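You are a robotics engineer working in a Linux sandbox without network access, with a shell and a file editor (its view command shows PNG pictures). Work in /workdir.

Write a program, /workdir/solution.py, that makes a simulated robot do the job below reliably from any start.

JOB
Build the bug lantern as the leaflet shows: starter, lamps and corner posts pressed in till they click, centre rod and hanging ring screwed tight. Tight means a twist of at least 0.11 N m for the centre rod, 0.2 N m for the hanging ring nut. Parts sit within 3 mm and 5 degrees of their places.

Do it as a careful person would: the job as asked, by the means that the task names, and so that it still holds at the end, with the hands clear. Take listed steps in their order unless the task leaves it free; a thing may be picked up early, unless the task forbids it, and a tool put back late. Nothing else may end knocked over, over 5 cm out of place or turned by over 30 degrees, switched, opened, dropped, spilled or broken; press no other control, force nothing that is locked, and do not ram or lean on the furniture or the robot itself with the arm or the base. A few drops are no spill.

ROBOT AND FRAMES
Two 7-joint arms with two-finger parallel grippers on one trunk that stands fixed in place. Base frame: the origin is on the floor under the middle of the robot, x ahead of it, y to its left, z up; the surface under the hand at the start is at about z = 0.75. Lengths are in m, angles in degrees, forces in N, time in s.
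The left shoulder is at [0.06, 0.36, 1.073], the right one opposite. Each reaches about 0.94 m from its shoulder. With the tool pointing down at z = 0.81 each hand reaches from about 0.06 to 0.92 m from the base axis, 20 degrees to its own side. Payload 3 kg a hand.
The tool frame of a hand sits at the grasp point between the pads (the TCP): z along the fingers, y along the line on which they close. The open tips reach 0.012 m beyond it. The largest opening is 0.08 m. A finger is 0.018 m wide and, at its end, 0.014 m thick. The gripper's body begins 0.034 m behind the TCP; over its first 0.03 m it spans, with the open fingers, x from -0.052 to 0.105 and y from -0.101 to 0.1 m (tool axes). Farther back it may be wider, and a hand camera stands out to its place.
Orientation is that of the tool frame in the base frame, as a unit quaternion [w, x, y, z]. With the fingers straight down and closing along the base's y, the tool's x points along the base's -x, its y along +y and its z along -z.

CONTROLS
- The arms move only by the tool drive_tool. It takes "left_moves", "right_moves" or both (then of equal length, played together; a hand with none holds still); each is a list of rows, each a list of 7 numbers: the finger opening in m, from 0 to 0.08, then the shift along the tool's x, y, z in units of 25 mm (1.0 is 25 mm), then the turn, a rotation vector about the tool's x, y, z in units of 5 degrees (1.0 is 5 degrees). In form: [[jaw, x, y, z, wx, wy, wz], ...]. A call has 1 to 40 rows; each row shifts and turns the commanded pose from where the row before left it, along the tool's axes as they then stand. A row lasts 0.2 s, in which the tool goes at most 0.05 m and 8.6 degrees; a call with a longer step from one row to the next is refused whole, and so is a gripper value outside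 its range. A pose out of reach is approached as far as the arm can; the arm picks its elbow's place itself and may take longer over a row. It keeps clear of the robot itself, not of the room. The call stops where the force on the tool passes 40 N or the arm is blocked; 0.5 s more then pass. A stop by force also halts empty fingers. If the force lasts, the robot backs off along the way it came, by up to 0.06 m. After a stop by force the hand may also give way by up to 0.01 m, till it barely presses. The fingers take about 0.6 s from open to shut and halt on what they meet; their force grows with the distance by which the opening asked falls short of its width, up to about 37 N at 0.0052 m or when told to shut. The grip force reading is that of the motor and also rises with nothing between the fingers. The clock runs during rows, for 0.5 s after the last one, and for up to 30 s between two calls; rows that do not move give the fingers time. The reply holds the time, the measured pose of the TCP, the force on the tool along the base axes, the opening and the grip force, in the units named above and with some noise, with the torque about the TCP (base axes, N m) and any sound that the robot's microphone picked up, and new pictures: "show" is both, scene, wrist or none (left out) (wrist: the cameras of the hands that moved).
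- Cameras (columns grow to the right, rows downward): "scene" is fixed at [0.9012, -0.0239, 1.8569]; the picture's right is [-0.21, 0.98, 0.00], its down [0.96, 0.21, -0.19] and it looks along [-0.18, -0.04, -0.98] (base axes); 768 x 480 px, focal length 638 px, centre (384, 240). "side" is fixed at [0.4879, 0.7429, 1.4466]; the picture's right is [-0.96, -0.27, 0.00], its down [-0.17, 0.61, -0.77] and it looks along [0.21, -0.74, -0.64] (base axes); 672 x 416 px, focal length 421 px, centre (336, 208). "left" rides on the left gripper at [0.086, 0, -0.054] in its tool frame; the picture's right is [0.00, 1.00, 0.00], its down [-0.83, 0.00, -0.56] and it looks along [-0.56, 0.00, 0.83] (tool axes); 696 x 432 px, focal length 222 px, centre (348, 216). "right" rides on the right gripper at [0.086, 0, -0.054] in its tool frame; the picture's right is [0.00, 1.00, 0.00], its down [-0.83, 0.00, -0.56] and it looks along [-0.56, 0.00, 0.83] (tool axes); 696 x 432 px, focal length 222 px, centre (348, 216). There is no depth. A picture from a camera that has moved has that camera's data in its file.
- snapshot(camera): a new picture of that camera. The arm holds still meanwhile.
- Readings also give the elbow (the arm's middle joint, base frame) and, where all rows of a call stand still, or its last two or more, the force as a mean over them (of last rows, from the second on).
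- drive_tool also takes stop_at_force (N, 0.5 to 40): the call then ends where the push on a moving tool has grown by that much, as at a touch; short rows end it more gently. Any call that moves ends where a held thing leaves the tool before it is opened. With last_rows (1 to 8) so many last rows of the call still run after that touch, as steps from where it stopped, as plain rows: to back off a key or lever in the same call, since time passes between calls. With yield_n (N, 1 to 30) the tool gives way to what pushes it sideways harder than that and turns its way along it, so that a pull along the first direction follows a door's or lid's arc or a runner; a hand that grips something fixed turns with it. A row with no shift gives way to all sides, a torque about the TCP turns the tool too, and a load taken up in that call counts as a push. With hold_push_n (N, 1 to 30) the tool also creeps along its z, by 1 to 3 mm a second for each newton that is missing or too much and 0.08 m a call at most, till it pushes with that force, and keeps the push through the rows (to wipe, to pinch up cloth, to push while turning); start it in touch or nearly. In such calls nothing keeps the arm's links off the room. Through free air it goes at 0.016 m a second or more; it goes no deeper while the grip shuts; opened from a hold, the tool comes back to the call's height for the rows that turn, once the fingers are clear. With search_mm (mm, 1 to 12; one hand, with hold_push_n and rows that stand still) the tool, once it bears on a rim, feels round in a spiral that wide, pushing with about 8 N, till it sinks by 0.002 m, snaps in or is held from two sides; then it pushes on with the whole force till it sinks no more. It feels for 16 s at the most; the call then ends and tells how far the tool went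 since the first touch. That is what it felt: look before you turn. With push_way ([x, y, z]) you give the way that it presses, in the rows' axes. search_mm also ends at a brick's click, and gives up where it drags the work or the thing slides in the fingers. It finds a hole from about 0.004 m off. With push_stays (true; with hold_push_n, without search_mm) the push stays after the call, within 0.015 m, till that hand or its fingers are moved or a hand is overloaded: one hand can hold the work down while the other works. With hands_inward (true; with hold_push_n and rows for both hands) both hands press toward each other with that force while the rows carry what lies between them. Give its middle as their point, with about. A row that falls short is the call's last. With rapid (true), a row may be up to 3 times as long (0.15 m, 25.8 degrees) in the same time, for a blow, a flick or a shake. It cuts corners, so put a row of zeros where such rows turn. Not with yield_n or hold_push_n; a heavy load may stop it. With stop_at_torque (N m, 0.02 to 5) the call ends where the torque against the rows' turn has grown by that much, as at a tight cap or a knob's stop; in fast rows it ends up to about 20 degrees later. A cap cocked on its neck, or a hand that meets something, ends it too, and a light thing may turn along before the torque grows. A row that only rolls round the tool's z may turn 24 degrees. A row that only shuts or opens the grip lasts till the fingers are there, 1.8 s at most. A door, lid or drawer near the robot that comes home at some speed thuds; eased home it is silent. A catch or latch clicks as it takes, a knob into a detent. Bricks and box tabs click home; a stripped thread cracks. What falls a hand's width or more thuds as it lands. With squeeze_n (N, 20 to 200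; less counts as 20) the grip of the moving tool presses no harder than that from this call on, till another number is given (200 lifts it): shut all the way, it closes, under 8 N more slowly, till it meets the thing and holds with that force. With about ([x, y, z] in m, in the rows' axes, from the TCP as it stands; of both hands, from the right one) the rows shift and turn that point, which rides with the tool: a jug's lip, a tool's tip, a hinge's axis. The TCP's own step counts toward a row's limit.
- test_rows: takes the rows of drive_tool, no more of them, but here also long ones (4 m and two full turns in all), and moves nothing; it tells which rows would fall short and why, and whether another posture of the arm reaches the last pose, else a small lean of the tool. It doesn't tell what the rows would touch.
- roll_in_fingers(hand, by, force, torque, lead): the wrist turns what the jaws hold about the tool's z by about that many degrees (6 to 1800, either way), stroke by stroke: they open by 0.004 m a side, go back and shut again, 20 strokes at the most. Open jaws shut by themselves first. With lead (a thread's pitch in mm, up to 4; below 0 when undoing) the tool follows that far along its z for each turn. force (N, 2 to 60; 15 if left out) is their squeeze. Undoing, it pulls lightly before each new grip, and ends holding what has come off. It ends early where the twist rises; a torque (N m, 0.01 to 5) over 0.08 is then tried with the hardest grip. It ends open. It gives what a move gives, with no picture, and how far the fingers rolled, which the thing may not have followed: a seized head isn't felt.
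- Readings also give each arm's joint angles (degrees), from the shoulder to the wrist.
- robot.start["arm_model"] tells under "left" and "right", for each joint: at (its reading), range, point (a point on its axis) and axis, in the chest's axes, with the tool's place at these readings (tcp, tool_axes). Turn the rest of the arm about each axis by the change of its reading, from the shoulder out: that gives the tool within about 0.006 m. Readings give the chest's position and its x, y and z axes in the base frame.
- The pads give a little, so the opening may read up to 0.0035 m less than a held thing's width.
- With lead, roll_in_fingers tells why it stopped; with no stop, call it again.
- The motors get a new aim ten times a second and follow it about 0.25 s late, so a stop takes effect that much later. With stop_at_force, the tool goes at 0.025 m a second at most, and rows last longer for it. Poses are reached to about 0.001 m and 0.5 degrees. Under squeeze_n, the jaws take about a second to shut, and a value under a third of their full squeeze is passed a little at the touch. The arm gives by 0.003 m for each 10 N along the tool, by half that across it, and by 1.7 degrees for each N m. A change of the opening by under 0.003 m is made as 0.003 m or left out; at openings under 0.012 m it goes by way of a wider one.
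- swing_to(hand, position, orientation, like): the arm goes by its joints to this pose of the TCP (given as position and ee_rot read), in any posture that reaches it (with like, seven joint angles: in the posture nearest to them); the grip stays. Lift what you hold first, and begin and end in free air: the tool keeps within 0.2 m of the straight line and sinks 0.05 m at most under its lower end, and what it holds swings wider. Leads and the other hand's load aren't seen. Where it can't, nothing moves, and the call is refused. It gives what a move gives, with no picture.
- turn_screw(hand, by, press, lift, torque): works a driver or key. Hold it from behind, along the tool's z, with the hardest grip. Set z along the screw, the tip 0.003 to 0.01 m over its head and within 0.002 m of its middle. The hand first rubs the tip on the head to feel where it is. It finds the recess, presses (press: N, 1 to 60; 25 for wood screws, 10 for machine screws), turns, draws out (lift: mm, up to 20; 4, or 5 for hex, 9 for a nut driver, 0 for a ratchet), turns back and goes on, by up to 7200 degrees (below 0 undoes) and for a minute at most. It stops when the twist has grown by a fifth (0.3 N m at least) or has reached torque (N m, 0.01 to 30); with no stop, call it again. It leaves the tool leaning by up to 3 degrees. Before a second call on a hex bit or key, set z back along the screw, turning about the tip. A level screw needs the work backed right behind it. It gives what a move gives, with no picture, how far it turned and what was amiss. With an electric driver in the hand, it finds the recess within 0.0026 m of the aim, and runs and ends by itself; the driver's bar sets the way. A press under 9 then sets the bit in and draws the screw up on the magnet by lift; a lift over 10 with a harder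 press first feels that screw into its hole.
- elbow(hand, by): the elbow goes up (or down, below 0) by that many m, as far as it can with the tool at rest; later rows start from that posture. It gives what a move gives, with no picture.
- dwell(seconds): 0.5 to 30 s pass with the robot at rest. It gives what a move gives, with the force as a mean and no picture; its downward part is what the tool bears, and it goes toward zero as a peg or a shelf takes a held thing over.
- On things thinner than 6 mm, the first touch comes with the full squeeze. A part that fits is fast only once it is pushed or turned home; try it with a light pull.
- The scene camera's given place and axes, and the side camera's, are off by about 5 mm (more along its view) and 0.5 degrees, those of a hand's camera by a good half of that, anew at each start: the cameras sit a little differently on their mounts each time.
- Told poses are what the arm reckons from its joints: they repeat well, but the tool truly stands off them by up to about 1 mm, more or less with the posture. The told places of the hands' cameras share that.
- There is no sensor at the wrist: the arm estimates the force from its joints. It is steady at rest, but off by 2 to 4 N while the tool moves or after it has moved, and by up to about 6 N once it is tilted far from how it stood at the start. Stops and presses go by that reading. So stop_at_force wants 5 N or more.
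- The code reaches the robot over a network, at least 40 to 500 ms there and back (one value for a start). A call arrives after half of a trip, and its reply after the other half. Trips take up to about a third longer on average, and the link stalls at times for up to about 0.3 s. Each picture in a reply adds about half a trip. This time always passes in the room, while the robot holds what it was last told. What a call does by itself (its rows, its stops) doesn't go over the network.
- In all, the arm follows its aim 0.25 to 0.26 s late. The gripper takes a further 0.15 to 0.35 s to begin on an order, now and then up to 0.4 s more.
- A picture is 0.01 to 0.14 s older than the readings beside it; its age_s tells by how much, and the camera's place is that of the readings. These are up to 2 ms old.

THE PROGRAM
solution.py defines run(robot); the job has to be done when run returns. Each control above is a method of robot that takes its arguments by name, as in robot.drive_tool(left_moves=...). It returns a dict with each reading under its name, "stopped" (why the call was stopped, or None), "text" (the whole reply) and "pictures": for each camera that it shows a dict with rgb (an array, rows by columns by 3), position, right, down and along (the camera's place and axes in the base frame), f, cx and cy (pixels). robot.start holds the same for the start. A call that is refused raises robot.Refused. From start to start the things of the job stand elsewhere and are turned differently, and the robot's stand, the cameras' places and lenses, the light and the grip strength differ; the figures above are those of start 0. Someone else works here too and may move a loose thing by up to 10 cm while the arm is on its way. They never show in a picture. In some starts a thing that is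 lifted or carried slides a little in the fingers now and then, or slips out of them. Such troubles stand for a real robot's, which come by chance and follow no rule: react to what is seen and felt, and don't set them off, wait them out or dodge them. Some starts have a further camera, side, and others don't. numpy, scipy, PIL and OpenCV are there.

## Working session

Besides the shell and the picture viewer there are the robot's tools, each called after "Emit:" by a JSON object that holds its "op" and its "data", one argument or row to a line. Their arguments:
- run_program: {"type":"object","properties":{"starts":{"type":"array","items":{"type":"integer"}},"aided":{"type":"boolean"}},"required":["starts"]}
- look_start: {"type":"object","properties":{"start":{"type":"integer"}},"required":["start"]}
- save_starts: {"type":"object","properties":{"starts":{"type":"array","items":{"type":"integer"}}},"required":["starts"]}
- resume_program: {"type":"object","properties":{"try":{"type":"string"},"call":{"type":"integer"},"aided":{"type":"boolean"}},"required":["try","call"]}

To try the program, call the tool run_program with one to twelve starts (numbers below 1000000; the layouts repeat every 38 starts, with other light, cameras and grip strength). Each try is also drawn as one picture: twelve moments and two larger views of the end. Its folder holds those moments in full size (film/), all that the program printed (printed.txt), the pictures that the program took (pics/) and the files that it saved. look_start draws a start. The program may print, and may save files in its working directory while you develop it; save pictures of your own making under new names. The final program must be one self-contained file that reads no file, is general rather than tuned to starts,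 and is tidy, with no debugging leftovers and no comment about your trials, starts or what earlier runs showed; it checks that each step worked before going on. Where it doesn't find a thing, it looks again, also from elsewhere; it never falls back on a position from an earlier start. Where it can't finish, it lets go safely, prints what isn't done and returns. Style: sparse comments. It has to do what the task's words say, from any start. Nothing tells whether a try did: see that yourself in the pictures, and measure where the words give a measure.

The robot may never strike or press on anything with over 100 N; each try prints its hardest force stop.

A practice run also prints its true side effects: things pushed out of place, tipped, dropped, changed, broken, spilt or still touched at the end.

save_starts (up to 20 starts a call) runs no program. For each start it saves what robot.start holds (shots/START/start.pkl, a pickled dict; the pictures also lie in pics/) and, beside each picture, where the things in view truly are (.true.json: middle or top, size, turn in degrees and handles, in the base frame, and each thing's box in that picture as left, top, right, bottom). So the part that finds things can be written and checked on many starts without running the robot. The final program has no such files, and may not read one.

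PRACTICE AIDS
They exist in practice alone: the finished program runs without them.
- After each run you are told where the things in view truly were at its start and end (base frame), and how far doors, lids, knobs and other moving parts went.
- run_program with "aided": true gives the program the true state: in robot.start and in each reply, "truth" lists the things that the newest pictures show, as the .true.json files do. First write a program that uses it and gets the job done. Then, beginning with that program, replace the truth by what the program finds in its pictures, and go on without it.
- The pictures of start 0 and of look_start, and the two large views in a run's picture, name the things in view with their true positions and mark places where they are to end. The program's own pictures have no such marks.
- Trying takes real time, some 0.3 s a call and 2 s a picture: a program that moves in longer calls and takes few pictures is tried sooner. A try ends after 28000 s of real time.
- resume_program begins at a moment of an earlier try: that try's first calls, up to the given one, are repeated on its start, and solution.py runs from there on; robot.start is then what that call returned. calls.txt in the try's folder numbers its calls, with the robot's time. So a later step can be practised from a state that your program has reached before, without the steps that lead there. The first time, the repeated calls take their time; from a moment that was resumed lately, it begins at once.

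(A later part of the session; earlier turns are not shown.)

```bash
cd /workdir/src; cat f_job.py
```

```text
# ---------------------------------------------------------------- the job

STEPS = {'centre rod': 1, 'starter': 1, 'lamp': 2, 'wire grid': 2, 'corner post': 4, 'guard panel': 4, 'roof': 1,
         'hanging ring': 1}
AREA, TRAY_AREA, LEAFLET_AREA = (560, 1000, -600, 640), (620, 860, -500, 600), (880, 1150, -300, 400)
LOOKOUTS = ((650, 280), (800, 330), (730, 90))

# How far a part may have slid in the fingers, along and round the tool's axes: hardly, a little, a lot.
SLIDES = ([1.2, 0.4, 1.2, 0.6, 1.2, 0.6], [4, 0.7, 6, 1, 7, 1], [6, 2, 8, 6, 14, 8])


def around(pose):
    x, y = pose[:2, 3]
    return x - 150, x + 150, y - 150, y + 150


class Job(Planner):
    def __init__(self, robot):
        names = ['base', 'rack', 'tray', 'leaflet'] + [name for name, count in STEPS.items() for _ in range(count)]
        super().__init__([Hand(robot, 'left'), Hand(robot, 'right')], [Thing(KINDS[name]) for name in names])
        self.robot, self.wholes, self.shaken, self.middle = robot, {}, False, 0.0
        for name, slots in {**RACK_SLOTS, 'centre rod': [ROD_SLOT]}.items():
            for part, slot in zip(self.all(name), slots):
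                part.holder, part.place = self.rack if name in RACK_SLOTS else self.tray, slot

    def all(self, name):
        return [part for part in self.parts if part.kind.name == name]

    # ------------------------------------------------------------ seeing

    def whole(self, thing):
        """The thing's kind, with whatever stands in it as part of its shape."""
        contents = [(part.kind.shape, part.place) for part in self.parts if part.holder is thing]
        key = [place.tobytes() for _, place in contents]
        if contents and self.wholes.get(thing, (None,))[0] != key:
            self.wholes[thing] = key, replace(thing.kind, shape=joined([(thing.kind.shape, UP)] + contents))
        return self.wholes[thing][1] if contents else thing.kind

    def look(self, hand):
        view = hand.look()
        view.blockers += self.other(hand).bodies()
        log_view(self, hand, view)  # dev
        return view

    def refit(self, thing, views):
        """Corrects the pose of a resting thing from the pictures. Returns how well it shows there."""
        pose, credit = track(self.whole(thing), thing.pose, views, self.bodies(thing))
        log_fit(self, thing, pose, credit)  # dev
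        if credit > CREDIT:
            thing.put(pose)
        return credit

    def showing(self, part, views):
        """How well a part shows in its seat or slot."""
        credit = max(settle(part.kind, part.pose, [view], self.bodies(part), 1.2, 1.2, 0.8)[1] for view in views)
        note('  showing', part.kind.name, '%.2f' % credit, versus(part.kind, part.pose))  # dev
        return credit

    def seek(self, thing, views, region=AREA, least=CREDIT, tries=3):
        """Searches the pictures for a thing that shows better than `least`. Returns whether it was found."""
        kind, others = self.whole(thing), self.bodies(thing)
        rivals = [self.rack, self.tray] if thing in (self.rack, self.tray) else self.all(kind.name)
        taken, best = [t.pose for t in rivals if t is not thing and t.known], (None, least)
        for _ in range(tries):
            pose, credit = search(kind, views, region, others, taken)
            if pose is not None and thing is self.base:
                A, B = sorted((pose @ S for S in HALVES), key=lambda T: thing.known and apart(T, thing.pose)[1])
                about_turn = contrast(kind.shape, A, B, views, others) < -0.25 * thing.known
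                pose, credit = settle(kind, B if about_turn else A, views, others, 1)
            log_fit(self, thing, pose, credit, 'seek')  # dev
            best = (pose, credit) if credit > best[1] else best
            if best[1] > GOOD + 0.05:
                break
        if best[0] is not None:
            thing.put(self.grounded(thing, best[0]))
            self.refit(thing, views)
        return best[0] is not None

    def look_from(self, hand, x, y, height=240, way=-X):
        shoulder = hand.arm.points[0][:2]
        reach = np.array([x, y]) - shoulder
        hand.jaw = hand.jaw if hand.part else 80
        self.travel(hand, pointing([*(shoulder + reach * min(1, 725 / np.linalg.norm(reach))), TABLE + height], way, 0))
        return self.look(hand)

    def look_round(self, offset=0.0):
        views = []
        for hand in self.hands:
            if not hand.part:
                views += [self.look_from(hand, x + offset, self.middle + hand.side * (y + offset)) for x, y in LOOKOUTS]
                self.park(hand)
        return views

    def survey(self):
        first = [View(self.robot.start['pictures'][hand.name], hand.camera, hand.gap) for hand in self.hands]
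        for view in first:
            calibrate([view])
        if self.seek(self.base, first, tries=1):
            self.middle = self.base.pose[1, 3]
        views = self.look_round() + first
        if not self.seek(self.base, views):
            self.require(self.base)
        for hand in self.hands:
            calibrate([view for view in views if view.source is hand.camera], self.base.pose)
        self.refit(self.base, views)
        log_mounts(self)  # dev
        roof, = self.all('roof')
        self.seek(roof, views)
        for thing in (self.rack, self.tray):
            if not self.seek(thing, views, TRAY_AREA):
                self.require(thing)
        self.middle = (self.rack.pose[1, 3] + self.tray.pose[1, 3]) / 2
        self.seek(self.leaflet, views, LEAFLET_AREA)
        loose = [roof] + self.all('lamp') + self.all('starter') + self.all('hanging ring')
        for part in [part for part in loose if not self.seek(part, views)]:
            self.find(part)

    def tune(self, hand):
        """Calibrates the hand's camera on the base, seen from all round."""
        x, y = self.base.pose[:2, 3]
        views = [self.look_from(hand, x, y, height, way) for way, height in ((-X, 190), (Y, 120), (X, 190), (-Y, 120))
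                 if hand.arm.solve(pointing([x, y, TABLE + height], way, 0)[None])[1][0] < 1]
        self.confirm(self.base, views[-1:])
        calibrate(views, self.base.pose)
        log_mounts(self)  # dev
        self.park(hand)

    def look_about(self, hand, thing):
        x, y = thing.pose[:2, 3]
        return [self.look_from(hand, x + dx, y + dy) for dx, dy in ((-40, -70), (30, 70))]

    def find(self, thing, least=CREDIT):
        """Looks for a thing round its last place, and then all over the table. Returns whether it was found."""
        if thing.known:
            hand = min(self.hands, key=lambda h: (bool(h.part), h.side * (self.middle - thing.pose[1, 3])))
            if self.seek(thing, self.look_about(hand, thing), around(thing.pose), max(least, GOOD - 0.1)):
                return True
        return any(self.seek(thing, self.look_round(offset), AREA, least) for offset in (-30, 30))

    def require(self, thing):
        if not self.find(thing):
            thing.place = None if thing in self.parts else thing.place
            raise Missing(f'the {thing.kind.name} is nowhere to be seen')

    def look_again(self, part):
        """Finds a part afresh. One that stood in a slot or seat is taken to be there unless it shows elsewhere."""
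        self.require(part.holder or part)
        if part.holder:
            x, y = part.pose[:2, 3]
            if self.showing(part, [self.look_from(self.hands[int(y < self.middle)], x, y, 270)]) < GOOD:
                self.find(part, GOOD)

    def confirm(self, thing, views):
        """Makes sure that a thing is still where it was seen, and finds it if it is not."""
        outer = thing.holder or thing
        before, credit = outer.pose, self.refit(outer, views)
        if credit < GOOD or (thing is not outer and self.showing(thing, views) < GOOD):
            if not self.seek(outer, views, around(before), max(CREDIT, credit + 0.05), 1) and credit < CREDIT:
                self.require(outer)
                raise Setback(f'the {outer.kind.name} was not where it had been')
        if not alike(outer.kind, before, outer.pose, 15, 15):
            raise Setback(f'the {outer.kind.name} had moved')

    def sight(self, hand, views):
        """Measures how the part lies in the fingers."""
        part, best = hand.part, (0.15, hand.part.pose, 0)
        shape, others = part.kind.shape, self.bodies(part)
        for k, sigma in enumerate(SLIDES):
            if k < 2 or best[0] < 0.45:
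                pose, quality, _ = fit(shape, hand.pose @ hand.taken, views, others, sigma, hand.pose)
                log_sight(self, hand, k, pose, quality)  # dev
                best = max(best, (quality - 0.05 * k, pose, k), key=lambda f: f[0])
        part.put(best[1], hand)
        hand.taken = part.place if best[2] else hand.taken
        hand.grip = replace(hand.grip, tool=inv(part.place))

    def register(self, view, thing):
        """Corrects the view's own pose so that it shows the thing where the other hand's camera saw it."""
        seen, credit = settle(self.whole(thing), thing.pose, [view], self.bodies(thing), 1.5, 0.5)
        note('  watcher', untwist(inv(thing.pose) @ seen), round(credit, 2))  # dev
        if credit > CREDIT:
            view.tool = thing.pose @ inv(seen) @ view.tool

    def measure(self, hand, watcher, holder):
        """Measures the held part and its future holder against each other."""
        own, *side = (self.look(h) for h in (hand, watcher) if h)
        if hand.part.kind.shape is ROOF:  # it hides the lantern from its own hand's camera
            self.sight(hand, [own])
            for view in side:
                self.register(view, hand.part)
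                self.confirm(holder, [view])
        else:
            self.confirm(holder, [own])
            for view in side:
                self.register(view, holder)
            self.sight(hand, [own] + side)

    # ------------------------------------------------------------ moving

    def travel(self, hand, goal):
        path = self.route(hand, goal)
        if path is None:
            self.park(self.other(hand))
            path = self.route(hand, goal)
        if path is None:
            self.failed.append((hand, goal))
            raise Setback(f'the {hand.name} hand has no free way')
        hand.move(*path, still=2)
        if apart(hand.pose, goal)[0] > 6:
            hand.swing(goal)

    def park(self, hand):
        path = self.route(hand, pointing([500, self.middle / 2 + hand.side * 500, TABLE + 290], -X, 0), 0.0)
        if path:
            hand.move(*path)

    def watcher(self, worker, goals):
        """Brings the other hand's camera to where it sees the lantern from the side. Returns that hand, or None."""
        hand, centre = self.other(worker), self.base.pose[:3, 3]
        ways = [apply(turn(Z, -hand.side * angle), -X) for angle in (60, 85, 35, 110)]
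        stands = [pointing(centre + r * way + 200 * Z, way, 30) for r in (230, 290) for way in ways]
        work, sightline = worker.arm.solve(np.array(goals), worker.joints)[0], unit(goals[0][:2, 0])

        def drawback(stand):
            offset = (stand[:3, 3] - centre)[:2]
            return abs(unit(offset) @ sightline) + np.linalg.norm(offset) / 200 + 0.3 * (apart(stand, hand.pose)[0] > 25)

        for stand in sorted(stands, key=drawback):
            joints, miss = hand.arm.solve(stand[None])
            if miss[0] < 1 and self.arm_room(worker, goals, work, (stand, joints[0])) > 35:
                if apart(stand, hand.pose)[0] < 25:
                    return hand
                path = self.route(hand, stand)
                if path:
                    hand.jaw = 80
                    hand.move(*path, still=2)
                    return hand
        self.park(hand)
        return None

    # ------------------------------------------------------------ taking

    def hover(self, hand, part, grip):
        over = above(grip.at(part.pose), HOVER)
        hand.jaw = 80 if room(skin_of(self.bodies()), over, 80) > 8 else grip.opening
        self.travel(hand, over)
        return self.look(hand)

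    def approach(self, hand, part, grip):
        log_pick(self, hand, part, grip)  # dev
        views = [self.hover(hand, part, grip)]
        if part.holder is None and track(self.whole(part), part.pose, views, self.bodies(part))[1] < GOOD + 0.05:
            views = self.look_about(hand, part) + [self.hover(hand, part, grip)]
        self.confirm(part, views)

    def seize(self, hand, part, grip):
        goal, name, width = grip.at(part.pose), part.kind.name, grip.spot.width
        if not self.ranked(hand, [grip], part):
            raise Setback(f'the {name} lies otherwise than it seemed to')
        self.failed.append((hand, goal))
        if hand.falls_short([above(goal, 45), goal]):
            raise Setback(f'the {name} is out of reach')
        hand.open(grip.opening)
        hand.move(above(goal, 45))
        if hand.lower(goal, 0, 2.5, 8) < 2.5:
            hand.open(0)
        if hand.jaw or not max(0.55 * width, width - 4.2) < hand.gap < width + 1.8 + abs(grip.skew) / 6:
            note('bad grip', hand.jaw, hand.gap)  # dev
            hand.open(grip.opening)
            hand.lift(HOVER)
            self.look_again(part)
            raise Setback(f'the jaws missed the {name}')
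        self.failed.pop()
        error = twist(untwist(inv(hand.pose) @ goal) * [1, 0, 1, 0, 1, 0])
        hand.source, hand.taken = part.pose, error @ inv(grip.tool)
        hand.part, hand.grip = part, Grip(inv(hand.taken), grip.spot, 0.0)
        part.place, part.holder = hand.taken, hand

    def drag(self, hand, part, grip):
        goal = grip.at(part.pose)
        hand.open(grip.opening)
        hand.move(above(goal, 20))
        hand.lower(goal, 12, 0)
        stages, pressing = dragged(goal, grip.drag), above(hand.pose, -BEARING)
        hand.move(pressing, *[T @ pressing for T in stages], stride=5)
        part.put(stages[-1] @ part.pose)
        hand.move(shift(-30 * unit(hand.pose[:2, 2]), 70) @ hand.pose)
        note('DRAGGED', np.round(grip.drag), versus(part.kind, part.pose))  # dev
        self.require(part)

    def let_go(self, hand, holder=None):
        hand.part.put(hand.part.pose, holder)
        hand.part = None
        hand.open(hand.grip.release)

    def lay_down(self, hand):
        """Moves the held part to a resting place from which it is easier to take."""
        part = hand.part
        hand.lift(30)
        self.sight(hand, [self.look(hand)])
        pose = self.laying(hand)
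        if pose is None:
            raise Setback(f'there is no place to lay the {part.kind.name}')
        goal = pose @ hand.grip.tool
        note('LAY', part.kind.name, brief(pose))  # dev
        self.travel(hand, above(goal, 25))
        self.sight(hand, [self.look(hand)])
        goal = pose @ hand.grip.tool
        hand.move(above(goal, 12))
        hand.lower(goal, 0, 3)
        self.let_go(hand)
        part.put(self.grounded(part, pose, 100, 30))
        hand.open(hand.grip.opening)
        hand.lift(60)
        self.require(part)

    # ------------------------------------------------------------ fitting

    def line_up(self, hand, watcher, placing):
        """Brings the held part just over its seat. Returns the tool's pose for letting go."""
        part = hand.part
        for _ in range(3):
            self.measure(hand, watcher, placing.holder)
            goal = above(placing.holder.pose @ placing.seat, placing.early) @ inv(part.place)
            if not self.placings(hand, part, [hand.grip], placing.holder, [placing.seat])[0]:
                raise Setback(f'the {part.kind.name} has shifted in the fingers')
            sideways, angle = np.linalg.norm((goal - hand.pose)[:2, 3]), apart(goal, hand.pose)[1]
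            note('  line up', (goal - hand.pose)[:3, 3], round(angle, 1))  # dev
            over = above(goal, part.kind.depth + 8 - placing.early)
            hand.move(over, still=2)
            if max(apart(over, hand.pose)) > 3:
                self.failed.append((hand, goal))
                raise Setback(f'the seat of the {part.kind.name} is out of reach')
            if sideways < 2.5 and angle < 2:
                break
        return goal

    @staticmethod
    def enter(hand, goal, placing, fastening):
        """Lowers the held part into its seat and makes it fast there. Returns whether that worked."""
        part, clicks, idle = hand.part, hand.clicks, hand.force
        beyond, slack = 0 if placing.early else 3, 5 if fastening == 'press' else min(2.7, 0.55 * part.kind.depth)
        short = hand.lower(goal, beyond, slack)
        note('  lowered', round(short, 1))  # dev
        if short > slack and hand.clicks == clicks:
            hand.feel()
            short = hand.lower(above(hand.pose, (goal - hand.pose)[2, 3]), beyond, slack)
            note('  felt', round(short, 1), (hand.pose - goal)[:2, 3])  # dev
        if short > slack:
            return False
        if fastening == 'press':
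            hand.press(clicks, idle)
            note('  pressed', hand.clicks - clicks)  # dev
            return hand.clicks > clicks or hand.tug()
        if fastening == 'screw':
            hand.move(*[spun(above(hand.pose, -1), part.pose[:3, 3], Z, -a) for a in np.linspace(0, FIRST_TURN, 13)])
        return True

    def insert(self, hand, placing):
        part, kind, holder = hand.part, hand.part.kind, placing.holder
        fastening = kind.fastening if holder is self.base else 'loose'
        end = placing.seat @ turn(Z, -FIRST_TURN * (fastening == 'screw'))
        goals = [holder.pose @ seat @ inv(part.place) for seat in (placing.seat, end)]
        log_placing(self, hand, placing)  # dev
        self.travel(hand, above(goals[0], kind.depth + 20))
        watcher = self.watcher(hand, goals) if holder is self.base else None
        for attempt in range(3):
            goal = self.line_up(hand, watcher, placing)
            if self.enter(hand, goal, placing, fastening):
                break
            hand.lift(max(8, (goal - hand.pose)[2, 3] + kind.depth + 8))
        else:
            self.failed.append((hand, goal))
            raise Setback(f'the {kind.name} does not go in')
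        self.let_go(hand, holder)
        part.place, part.turned, part.twists = end, FIRST_TURN, ()
        hand.lift(45)
        if self.showing(part, [self.look(h) for h in (hand, watcher) if h]) < CREDIT:
            self.look_again(part)
        part.done = part.holder is self.base and fastening != 'screw'
        note('DONE' if part.holder is self.base else 'BACK', kind.name)  # dev

    def centre_on(self, hand, part):
        """Looks at the lantern from the opposite side as well, so that the camera's errors cancel out."""
        first = self.base.pose
        hand.roll(STROKE)
        self.confirm(part, [self.look(hand)])
        hand.roll(-STROKE)
        note('  two sides', (first - self.base.pose)[:3, 3])  # dev
        self.base.put(shift((first - self.base.pose)[:3, 3] / 2) @ self.base.pose)

    def run_down(self, hand, part):
        """Turns the held part stroke by stroke until it is nearly home."""
        while True:
            angle = min(STROKE, FREE_RUN - part.turned)
            part.turned += angle
            hand.roll(angle)
            if part.turned >= FREE_RUN:
                return
            part.put(part.pose, self.base)
            hand.open(16 if part.kind.shape is ROD else 44)
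            hand.drive([np.r_[0, 0, PITCH * STROKE / 360, 0, 0, 0]])
            hand.roll(-STROKE)
            hand.open(0)
            part.put(part.pose, hand)

    @staticmethod
    def snug(hand, part, span):
        """Turns the held part on in small steps. The twist is what the torque drops by as the jaws open."""
        for _ in range(int(span / NUDGE)):
            hand.open(0)
            part.turned += NUDGE
            hand.move(spun(hand.pose, hand.pose[:3, 3], Z, -NUDGE), still=2)
            held = hand.torque[2]
            hand.open(hand.grip.release)
            part.twists += (held - hand.torque[2],)
            note('  TWIST', part.turned, round(part.twists[-1], 2), dev_turns())  # dev
            if part.tight:
                part.done = True
                return

    def tighten(self, part):
        """Screws a started part on. The rod's tip is too thin for the last turn, so that is done at its hub."""
        running, (top, hub, _) = part.turned < FREE_RUN, part.kind.spots
        if running:
            spot, leans, span = top, [0], STROKE
        elif part.kind.shape is ROD:
            spot, leans, span = hub, [45, -45, 52, -52], 3 * NUDGE
        else:
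            spot, leans, span = top, [0], 6 * NUDGE
        hand, grip = self.wrench(part, spot, leans, span)
        self.park(self.other(hand))
        self.approach(hand, part, grip)
        if running:
            self.centre_on(hand, part)
        self.seize(hand, part, grip)
        try:
            if running:
                self.run_down(hand, part)
            else:
                self.snug(hand, part, span)
        finally:
            self.let_go(hand, self.base)
            part.place = above(part.kind.seats[0], -min(THREAD, PITCH * part.turned / 360)) @ turn(Z, yaw_of(part.place))
            hand.lift(45)

    def draw_in_base(self):
        """Slides the base to the near end of the gap between the trays, where both hands reach all of it."""
        middle = (self.rack.pose[:3, 3] + self.tray.pose[:3, 3]) / 2
        pose = self.base.pose
        goal = shift(middle[0] - 55, middle[1], pose[2, 3]) @ turn(Z, 90 * round(yaw_of(pose) / 90))
        if np.linalg.norm((goal - pose)[:2, 3]) < 20:
            return
        ways = [(hand, g) for hand in self.hands for g in self.picks(hand, self.base)]
        hand, grip = min(ways, key=lambda way: way[1].cost)
        self.approach(hand, self.base, grip)
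        self.seize(hand, self.base, grip)
        end = goal @ inv(self.base.place)
        try:
            hand.move(shift((hand.pose - end)[0, 3], 0, 0) @ end, end, stride=12)
        finally:
            self.let_go(hand)
            self.base.put(self.grounded(self.base, self.base.pose))
            hand.lift(60)
        self.confirm(self.base, [self.look(hand)])

    def put_away(self, hand, holders):
        for holder in holders:
            placing, = self.placings(hand, hand.part, [hand.grip], holder)
            if placing:
                return self.insert(hand, placing)
        self.lay_down(hand)

    def advance(self, name):
        """Takes the next step toward fitting the parts of this name."""
        parts = [part for part in self.all(name) if not part.done]
        for hand in self.hands:
            if hand.part:
                return self.put_away(hand, [self.base, self.rack])
        if parts[0].holder is self.base:
            return self.tighten(parts[0])
        if not any(part.known for part in parts):
            self.require(parts[0])
        part, hand, grip = self.choose_pick([part for part in parts if part.known])
        self.approach(hand, part, grip)
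        (self.drag if grip.drag else self.seize)(hand, part, grip)

    def take_stock(self):
        """After a setback: looks for what has left the fingers."""
        for hand in self.hands:
            hand.drive([], 2)
            part = hand.part
            if part and hand.gap < 1.2:
                part.put(part.pose)
                hand.part = None
                hand.open(30)
                self.require(part)

    def persist(self, step, done=lambda: True, setbacks=14):
        for _ in range(40):
            try:
                if self.shaken:
                    self.take_stock()
                    self.shaken = False
                step()
                if done():
                    return
            except (Setback, self.robot.Refused) as setback:
                note(f'SETBACK: {setback}')  # dev
                self.shaken, setbacks = True, setbacks - (4 if isinstance(setback, Missing) else 1)
                if setbacks <= 0:
                    raise
        raise Setback('a step does not come to an end')

    def build(self):
        self.persist(self.survey, setbacks=6)
        self.persist(self.draw_in_base)
        for hand in self.hands:
            self.persist(lambda: self.tune(hand))
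        for name, count in STEPS.items():
            for left in reversed(range(count)):
                self.persist(lambda: self.advance(name), lambda: sum(not part.done for part in self.all(name)) <= left)

    def withdraw(self):
        for hand in self.hands:
            with contextlib.suppress(Setback, self.robot.Refused):
                if hand.part:
                    self.put_away(hand, [self.rack])
            with contextlib.suppress(Setback, self.robot.Refused):
                if hand.part:
                    hand.lower(above(hand.pose, TABLE + 15 - hand.pose[2, 3]), 0, 3)
                    self.let_go(hand)
                self.park(hand)


def run(robot):
    job = Job(robot)
    try:
        job.build()
    except (Setback, robot.Refused) as setback:
        undone = [part.kind.name for part in job.parts if not part.done]
        print(f'Stopped: {setback}. Not fitted: {", ".join(undone)}.')
    job.withdraw()
```

```bash
cd /workdir/tmp; cat rv.py t60.py t61.py dev.py collect.py ed.py; ls states; ls ../runs | tail -30
```

```text
exec(open('/workdir/tmp/dev.py').read())
import os
TRUE_NAMES = {'base': 'bug lantern base', 'roof': 'lantern roof', 'starter': 'lamp starter', 'lamp': 'violet lamp'}
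class Run:
    def __init__(s, name):
        s.f = open(f'/workdir/runs/{name}/views.pkl', 'rb'); s.rec = []; s.name = name
        while True:
            try: s.rec.append(pickle.load(s.f))
            except Exception: break
        s.cams = {h: Camera() for h in ('left', 'right')}
        for r in s.rec: s.cams[r['hand']].mount, s.cams[r['hand']].wood = r['mount'], r['wood']
    def __len__(s): return len(s.rec)
    def view(s, i):
        r = s.rec[i]; p = dict(r['pic']); p['rgb'] = cv2.imdecode(np.frombuffer(p['rgb'], np.uint8), 1)
        v = View(p, s.cams[r['hand']], r['gap']); v.rgb = p['rgb']; v.rec = r; v.i = i
        v.blockers += [(BODY, r['other'][0])] + finger_bodies(*r['other'])
        return v
    def state(s, i): return s.rec[i]['state']
    def bodies(s, i, skip=()): return [(KINDS[n].shape, T) for k, (n, T, h) in enumerate(s.state(i)) if T is not None and k not in skip]
    def held(s, i):
        return next(((k, n, T) for k, (n, T, h) in enumerate(s.state(i)) if h in ('left', 'right')), None)
    def truth(s, i, name, near=None):
        ts = [t for t in s.rec[i]['truth'] or [] if t['name'] == TRUE_NAMES.get(name, name)]
        if not ts: return None
        return ts[0] if near is None else min(ts, key=lambda t: np.linalg.norm(1000*np.array(t['centre']) - near))
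def raw(v, size=(696, 432)): return (255*(v.rgb[:, :, ::-1]/255.)**0.75).astype(np.uint8)
exec(open('/workdir/tmp/rv.py').read())
ims=[];RS={}
for a in sys.argv[1:]:
    if 'start' in a: R=RS.get(a) or RS.setdefault(a,Run(a)); name=a; continue
    if a[0]=='t': i=min(range(len(R)),key=lambda k:abs(R.rec[k]['t']-float(a[1:])))
    else: i=int(a)%len(R)
    v=R.view(i); im=raw(v)[:330,60:636].copy(); cv2.putText(im,'%s %d t=%.0f'%(name[4:],i,v.rec['t']),(5,20),0,0.6,(0,255,255),2); ims.append(im)
sheet(ims)
exec(open('/workdir/tmp/rv.py').read())
R=Run(sys.argv[1])
ims=[]
for i in map(int,sys.argv[3:]):
    v=R.view(i); B=R.bodies(i)
    f=np.array(eval(sys.argv[2]),float)
    foc=box(f[0]-f[2],f[0]+f[2],f[1]-f[2],f[1]+f[2],750,770)
    im=overlay(v,B,focus=foc,size=600); cv2.putText(im,'%d t=%.0f'%(i,v.rec['t']),(5,20),0,0.6,(0,255,255),2); ims.append(im)
sheet(ims)
import sys,pickle,glob,time
for _f in sorted(glob.glob('/workdir/src/[a-f]_*.py')): exec(compile(open(_f).read(),_f,'exec'))
np.set_printoptions(precision=2,suppress=True,linewidth=200)
class Eye:
    def __init__(s,t=(0,0,0),r=(0,0,0)): s.mount=MOUNT@twist(np.r_[t,r]);s.wood=None
def load(f,eyes=None):
    V=[]
    eyes=eyes or {'left':Eye(),'right':Eye()}
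    for p in pickle.load(open(f'/workdir/runs/{f}/views.pkl','rb')):
        v=View(p,eyes.get(p['h']) or Eye(),1000*p['gap'] if 'gap' in p else None);v.rgb=p['rgb'];v.raw=p;V.append(v)
    return V
def E3(): return {'left':Eye([1.09,-0.14,5.56],[-0.015,0.305,-0.06]),'right':Eye([1.63,5.13,2.2],[-0.16,0.316,0.095])}
def overlay(v,bodies,others=[],size=700,pad=12,focus=None,blocked=True,gamma=0.65):
    P=[]
    for i,(s,T) in enumerate(bodies):
        e,st,w=outline(v,s,T,[b for j,b in enumerate(bodies) if j!=i]+others+(v.blockers if blocked else []),3000)
        if len(e): P.append(np.c_[v.project(apply(T,e[:,0])),w])
    P=np.vstack(P) if P else np.array([[348,216,1.]])
    Q=P[:,:2] if focus is None else v.project(focus)
    c=(Q.min(0)+Q.max(0))/2;r=(Q.max(0)-Q.min(0)).max()/2+pad;k=size/2/r
    M=np.array([[k,0,size/2-k*c[0]],[0,k,size/2-k*c[1]]])
    im=cv2.warpAffine(v.rgb[:,:,::-1],M,(size,size),flags=cv2.INTER_CUBIC);im=(255*(im/255.)**gamma).astype(np.uint8)
    for x,y,w in P:
        q=M@[x,y,1];cv2.circle(im,(int(q[0]*8),int(q[1]*8)),9,(0,0,255) if w>0.9 else (255,0,255) if w>0.5 else (255,255,0),-1,cv2.LINE_AA,3)
    return im
def sheet(ims,cols=2,f='/workdir/tmp/a.jpg'):
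    ims=list(ims)
    while len(ims)%cols: ims.append(ims[0]*0)
    cv2.imwrite(f,np.vstack([np.hstack(ims[i:i+cols]) for i in range(0,len(ims),cols)]),[1,90])
def at(x,y,z,yaw=0): return shift(x,y,z)@turn(Z,yaw)
import truth as tr
SH={'bug lantern base':BASE,'guard panel':PANEL,'wire grid':GRID,'lantern roof':ROOF,'corner post':POST,'violet lamp':LAMP,'lamp starter':STARTER,'centre rod':ROD}
def true_pose(t):
    h=t['size'][2]*500;T=at(*np.array(t['centre'])*1000,t['yaw'])
    return T@turn(Y,t['tilt'])@shift(0,0,-h)
def true_world(s):
    Tr=tr.truth(s);W={k:[true_pose(t) for t in v] for k,v in Tr.items()}
    g=min(W['wire grid'],key=lambda T:T[1,3]);p=max(W['corner post'],key=lambda T:T[1,3]);W['rack']=[g@inv(RACK_SLOTS['wire grid'][0])];W['tray']=[W['centre rod'][0]@inv(ROD_SLOT)]
    return W
SH.update(rack=RACK,tray=TRAY)
def start_views(s,cal=True):
    d=pickle.load(open(f'/workdir/shots/{s}/start.pkl','rb'));V={}
    for h,p in d['pictures'].items():
        v=V[h]=View(p,Eye(),80 if h in('left','right') else None);v.rgb=p['rgb']
        if v.gap and cal:
            T,q,H=fit(PAIR80,v.tool,[v],[],[3,3,3,.1,.1,.1],about=v.camera,blocked=False);v.source.mount=inv(T)@v.camera
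    return d,V
PAIR80=finger_pair(80)
exec(open('/workdir/src/y_drop.py').read())
PLAN = {0: ('wire grid', 0), 1: ('wire grid', 0), 2: ('wire grid', 1), 3: ('wire grid', 1), 4: ('corner post', 0), 5: ('corner post', 2),
        6: ('guard panel', 0), 8: ('guard panel', 0), 9: ('guard panel', 1), 10: ('guard panel', 1), 11: ('guard panel', 2), 12: ('guard panel', 3)}


def run(robot):
    global LOG, DUMP, SPY
    LOG, DUMP = open('log.txt', 'w'), open('views.pkl', 'wb')
    n = which_start(robot)
    SPY = Spy(robot)
    job = Job(SPY)

    def fall(name, when):
        job.persist(lambda: job.advance(name))
        hand, = [h for h in job.hands if h.part]
        part = hand.part
        let_fall(job, hand, when)
        part.put(part.pose)
        hand.part = None
        hand.open(30)
        save_state(job, f'{n}_{name.split()[-1]}')
        job.look_about(hand, part)
        x, y = part.pose[:2, 3]
        job.look_from(hand, x + 40, y - 90)
        job.look_from(hand, x - 50, y + 90)
        job.look_from(hand, x, y, 240, X)
        note('TRUTH', [t for t in SPY.truth if t['name'] == name])
        job.park(hand)
        part.place, part.done = None, True
    try:
        job.persist(job.survey, setbacks=6)
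        job.persist(job.draw_in_base)
        for hand in job.hands:
            job.persist(lambda: job.tune(hand))
        fall('centre rod', 1 + n % 2)
        for name in ('wire grid', 'corner post', 'guard panel'):
            for k in range(STEPS[name]):
                if PLAN[n] == (name, k):
                    fall(name, 1 + n % 2)
                    return
                job.persist(lambda: job.advance(name), lambda: sum(p.done for p in job.all(name)) > k)
    except Exception:
        note('CRASH', traceback.format_exc())
s=F=None
def edit(f):
    global s,F
    if F: open(F,'w').write(s)
    F=f
    if f: s=open(f).read()
def sub(a,b):
    global s
    assert s.count(a)==1,(a,s.count(a))
    s=s.replace(a,b)
def between(a,b,t):
    global s
    i=s.index(a);j=s.index(b,i)
    s=s[:i]+t+s[j:]
0_grid.pkl
0_rod.pkl
10_panel.pkl
10_rod.pkl
11_rod.pkl
12_panel.pkl
12_rod.pkl
1_grid.pkl
1_rod.pkl
2_grid.pkl
2_rod.pkl
3_grid.pkl
3_rod.pkl
4_post.pkl
4_rod.pkl
5_post.pkl
5_rod.pkl
6_panel.pkl
6_rod.pkl
8_panel.pkl
8_rod.pkl
9_panel.pkl
9_rod.pkl
011_start66
011_start67
011_start68
011_start71
011_start76
011_start77
012_start101
012_start103
012_start104
012_start110
012_start113
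012_start78
012_start80
012_start81
012_start82
012_start85
012_start90
012_start98
013_start0
013_start1
013_start10
013_start11
013_start12
013_start2
013_start3
013_start4
013_start5
013_start6
013_start8
013_start9
```

```bash
cd /workdir/tmp; export OMP_NUM_THREADS=1; python3 t60.py 013_start6 17 19 013_start9 17 19 013_start5 17 19 012_start78 17 19; grep -h TRUTH ../runs/013_start*/log.txt | cut -c1-330 | head -40
```

```text
  661   186   80 TRUTH [{'name': 'centre rod', 'centre': [0.805, -0.325, 0.834], 'size': [0.018, 0.018, 0.16], 'yaw': 17.0, 'tilt': 0, 'foot_top_z': [0.754, 0.914]}]
  766   239   91 TRUTH [{'name': 'wire grid', 'centre': [0.668, 0.201, 0.804], 'size': [0.09, 0.003, 0.1], 'yaw': 0.0, 'tilt': 4, 'foot_top_z': [0.754, 0.854]}, {'name': 'wire grid', 'centre': [0.668, 0.154, 0.804], 'size': [0.09, 0.003, 0.1], 'yaw': 0.0, 'tilt': 0, 'foot_top_z': [0.754, 0.854]}]
  610   191   63 TRUTH [{'name': 'centre rod', 'centre': [0.795, -0.223, 0.834], 'size': [0.018, 0.018, 0.16], 'yaw': -7.0, 'tilt': 0, 'foot_top_z': [0.754, 0.914]}]
  708   241   69 TRUTH [{'name': 'wire grid', 'centre': [0.668, 0.304, 0.804], 'size': [0.09, 0.003, 0.1], 'yaw': 0.0, 'tilt': 0, 'foot_top_z': [0.754, 0.854]}, {'name': 'wire grid', 'centre': [0.668, 0.254, 0.804], 'size': [0.09, 0.003, 0.1], 'yaw': 0.0, 'tilt': 0, 'foot_top_z': [0.754, 0.854]}]
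  612   182   65 TRUTH [{'name': 'centre rod', 'centre': [0.797, -0.327, 0.834], 'size': [0.018, 0.018, 0.16], 'yaw': -3.0, 'tilt': 0, 'foot_top_z': [0.754, 0.914]}]
 1723   560  112 TRUTH [{'name': 'guard panel', 'centre': [0.654, 0.067, 0.846], 'size': [0.12, 0.003, 0.104], 'yaw': 179.0, 'tilt': 0, 'foot_top_z': [0.794, 0.898]}, {'name': 'guard panel', 'centre': [0.665, 0.358, 0.806], 'size': [0.12, 0.003, 0.104], 'yaw': 0.0, 'tilt': 0, 'foot_top_z': [0.754, 0.858]}, {'name': 'guard panel'
  670   196   73 TRUTH [{'name': 'centre rod', 'centre': [0.805, -0.275, 0.834], 'size': [0.018, 0.018, 0.16], 'yaw': 0.0, 'tilt': 0, 'foot_top_z': [0.754, 0.914]}]
  644   193   88 TRUTH [{'name': 'centre rod', 'centre': [0.805, -0.225, 0.834], 'size': [0.018, 0.018, 0.16], 'yaw': -1.0, 'tilt': 0, 'foot_top_z': [0.754, 0.914]}]
 1577   551  127 TRUTH [{'name': 'guard panel', 'centre': [0.723, 0.1, 0.846], 'size': [0.12, 0.003, 0.104], 'yaw': -90.0, 'tilt': 0, 'foot_top_z': [0.794, 0.898]}, {'name': 'guard panel', 'centre': [0.657, 0.166, 0.846], 'size': [0.12, 0.003, 0.104], 'yaw': 0.0, 'tilt': 0, 'foot_top_z': [0.794, 0.898]}, {'name': 'guard panel', 
  606   190   58 TRUTH [{'name': 'centre rod', 'centre': [0.798, -0.287, 0.834], 'size': [0.018, 0.018, 0.16], 'yaw': -1.0, 'tilt': 0, 'foot_top_z': [0.754, 0.914]}]
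  793   275   71 TRUTH [{'name': 'wire grid', 'centre': [0.682, 0.044, 0.83], 'size': [0.09, 0.003, 0.1], 'yaw': -92.0, 'tilt': 0, 'foot_top_z': [0.78, 0.88]}, {'name': 'wire grid', 'centre': [0.668, 0.203, 0.804], 'size': [0.09, 0.003, 0.1], 'yaw': 0.0, 'tilt': 0, 'foot_top_z': [0.754, 0.854]}]
  689   204   86 TRUTH [{'name': 'centre rod', 'centre': [0.805, -0.275, 0.834], 'size': [0.018, 0.018, 0.16], 'yaw': -2.0, 'tilt': 0, 'foot_top_z': [0.754, 0.914]}]
  872   293   98 TRUTH [{'name': 'wire grid', 'centre': [0.685, 0.052, 0.83], 'size': [0.09, 0.003, 0.1], 'yaw': -90.0, 'tilt': 0, 'foot_top_z': [0.78, 0.88]}, {'name': 'wire grid', 'centre': [0.668, 0.204, 0.804], 'size': [0.09, 0.003, 0.1], 'yaw': 0.0, 'tilt': 0, 'foot_top_z': [0.754, 0.854]}]
  580   188   57 TRUTH [{'name': 'centre rod', 'centre': [0.855, -0.325, 0.834], 'size': [0.018, 0.018, 0.16], 'yaw': -11.0, 'tilt': 0, 'foot_top_z': [0.754, 0.914]}]
  816   296   73 TRUTH [{'name': 'corner post', 'centre': [0.844, 0.16, 0.814], 'size': [0.02, 0.02, 0.12], 'yaw': 0.0, 'tilt': 0, 'foot_top_z': [0.754, 0.874]}, {'name': 'corner post', 'centre': [0.845, 0.24, 0.814], 'size': [0.02, 0.02, 0.12], 'yaw': 0.0, 'tilt': 0, 'foot_top_z': [0.754, 0.874]}, {'name': 'corner post', 'centr
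  682   192   78 TRUTH [{'name': 'centre rod', 'centre': [0.749, -0.178, 0.826], 'size': [0.018, 0.018, 0.16], 'yaw': 6.0, 'tilt': 48, 'foot_top_z': [0.765, 0.887]}]
 1090   364  101 TRUTH [{'name': 'corner post', 'centre': [0.723, 0.215, 0.84], 'size': [0.02, 0.02, 0.12], 'yaw': -2.0, 'tilt': 0, 'foot_top_z': [0.78, 0.9]}, {'name': 'corner post', 'centre': [0.72, 0.083, 0.84], 'size': [0.02, 0.02, 0.12], 'yaw': -1.0, 'tilt': 0, 'foot_top_z': [0.78, 0.9]}, {'name': 'corner post', 'centre': [
  610   188   64 TRUTH [{'name': 'centre rod', 'centre': [0.714, -0.217, 0.763], 'size': [0.018, 0.018, 0.16], 'yaw': -47.0, 'tilt': 89, 'foot_top_z': [0.752, 0.774]}]
 1306   440   97 TRUTH [{'name': 'guard panel', 'centre': [0.666, 0.508, 0.806], 'size': [0.12, 0.003, 0.104], 'yaw': 0.0, 'tilt': 0, 'foot_top_z': [0.754, 0.858]}, {'name': 'guard panel', 'centre': [0.666, 0.458, 0.806], 'size': [0.12, 0.003, 0.104], 'yaw': 0.0, 'tilt': 0, 'foot_top_z': [0.754, 0.858]}, {'name': 'guard panel', 
  673   184   80 TRUTH [{'name': 'centre rod', 'centre': [0.799, -0.283, 0.834], 'size': [0.018, 0.018, 0.16], 'yaw': -3.0, 'tilt': 0, 'foot_top_z': [0.754, 0.914]}]
 1237   406  114 TRUTH [{'name': 'guard panel', 'centre': [0.667, 0.458, 0.806], 'size': [0.12, 0.003, 0.104], 'yaw': 0.0, 'tilt': 0, 'foot_top_z': [0.754, 0.858]}, {'name': 'guard panel', 'centre': [0.667, 0.408, 0.806], 'size': [0.12, 0.003, 0.104], 'yaw': 0.0, 'tilt': 0, 'foot_top_z': [0.754, 0.858]}, {'name': 'guard panel', 
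  627   196   68 TRUTH [{'name': 'centre rod', 'centre': [0.723, -0.272, 0.763], 'size': [0.018, 0.018, 0.16], 'yaw': -102.0, 'tilt': 88, 'foot_top_z': [0.749, 0.777]}]
 1314   479  104 TRUTH [{'name': 'guard panel', 'centre': [0.721, 0.05, 0.846], 'size': [0.12, 0.003, 0.104], 'yaw': -91.0, 'tilt': 0, 'foot_top_z': [0.794, 0.898]}, {'name': 'guard panel', 'centre': [0.666, 0.405, 0.806], 'size': [0.12, 0.003, 0.104], 'yaw': 0.0, 'tilt': 4, 'foot_top_z': [0.754, 0.858]}, {'name': 'guard panel',
```

View /workdir/tmp/a.jpg

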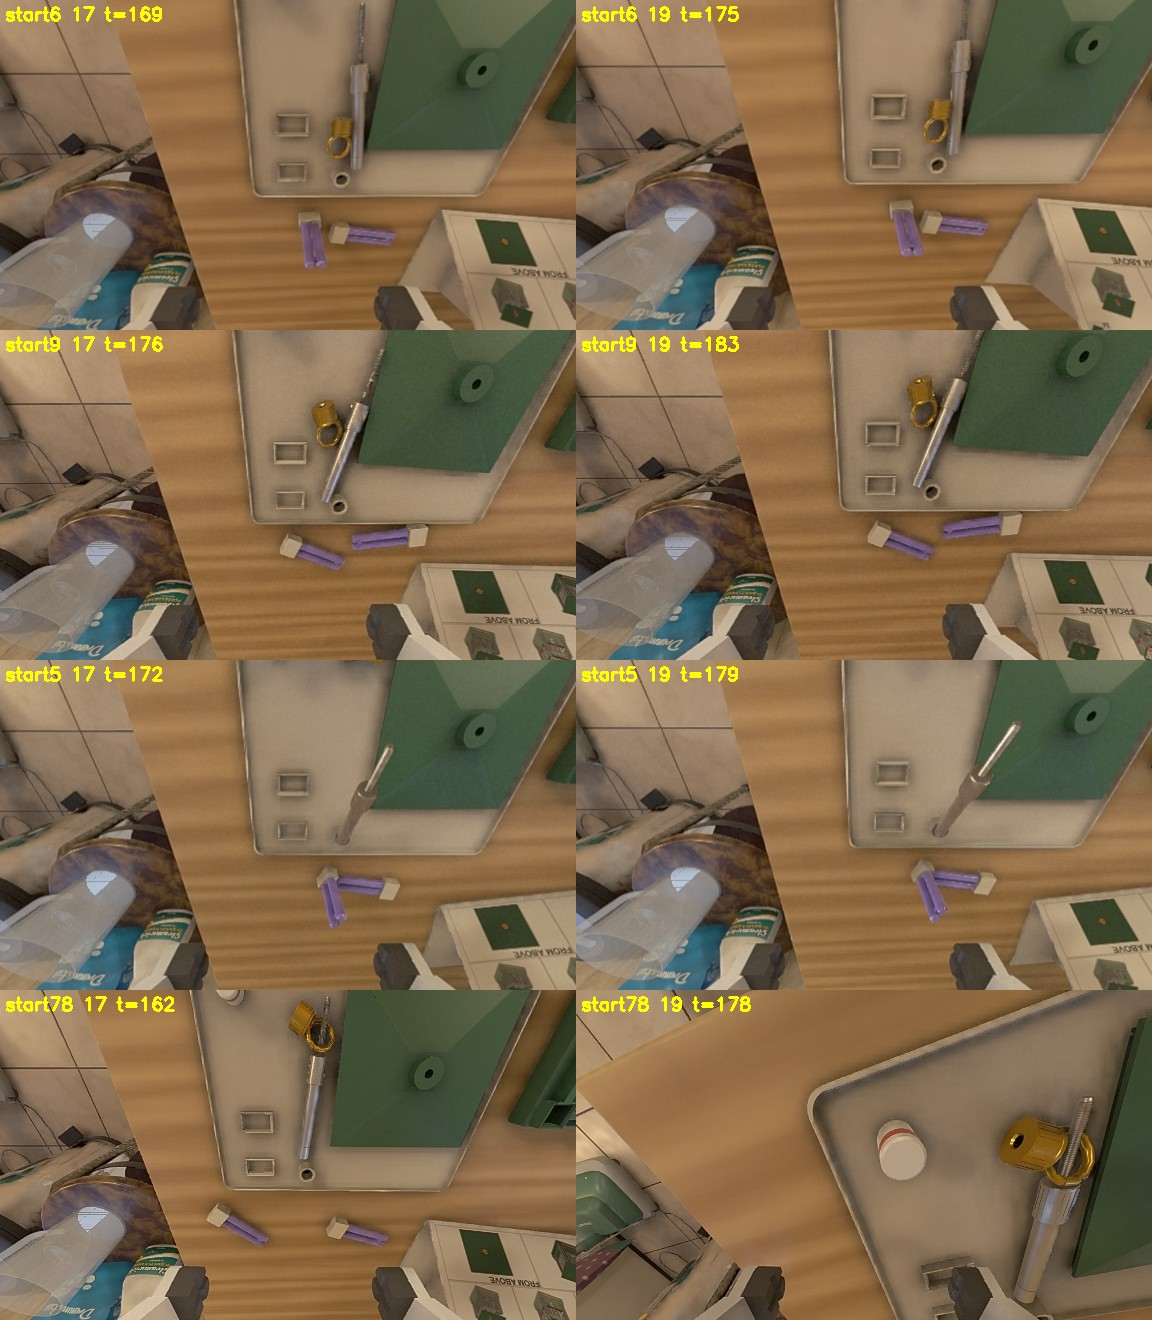

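```bash
cd /workdir/runs; for d in 0*_start*; do [ -f $d/log.txt ] || continue; n=$(grep -c "left the tool" $d/log.txt); p=$(grep -c " PICK " $d/log.txt); if [ $n -gt 0 ]; then echo "$d picks=$p: $(awk '/ PICK /{k++; last=$5" "$6} /SETBACK.*left the tool/{printf "[%d %s t=%s] ", k, last, $2}' $d/log.txt)"; fi; done; ls | sed 's/_start.*//' | uniq -c
```

```text
009_start193 picks=0: 
010_start332 picks=34: [5 lamp right t=596] 
011_start40 picks=23: [8 lamp right t=517] 
011_start53 picks=31: [7 lamp right t=506] [11 lamp right t=795] 
011_start67 picks=33: [3 centre rod t=378] [7 centre rod t=698] 
011_start76 picks=27: [3 centre rod t=314] 
012_start113 picks=22: [18 guard panel t=886] 
012_start78 picks=17: [2 centre rod t=156] [8 centre rod t=323] 
013_start11 picks=12: [6 corner post t=311] 
      1 003
      1 004
      1 005
      1 006
      2 007
      6 009
     12 010
     12 011
     12 012
     12 013
```

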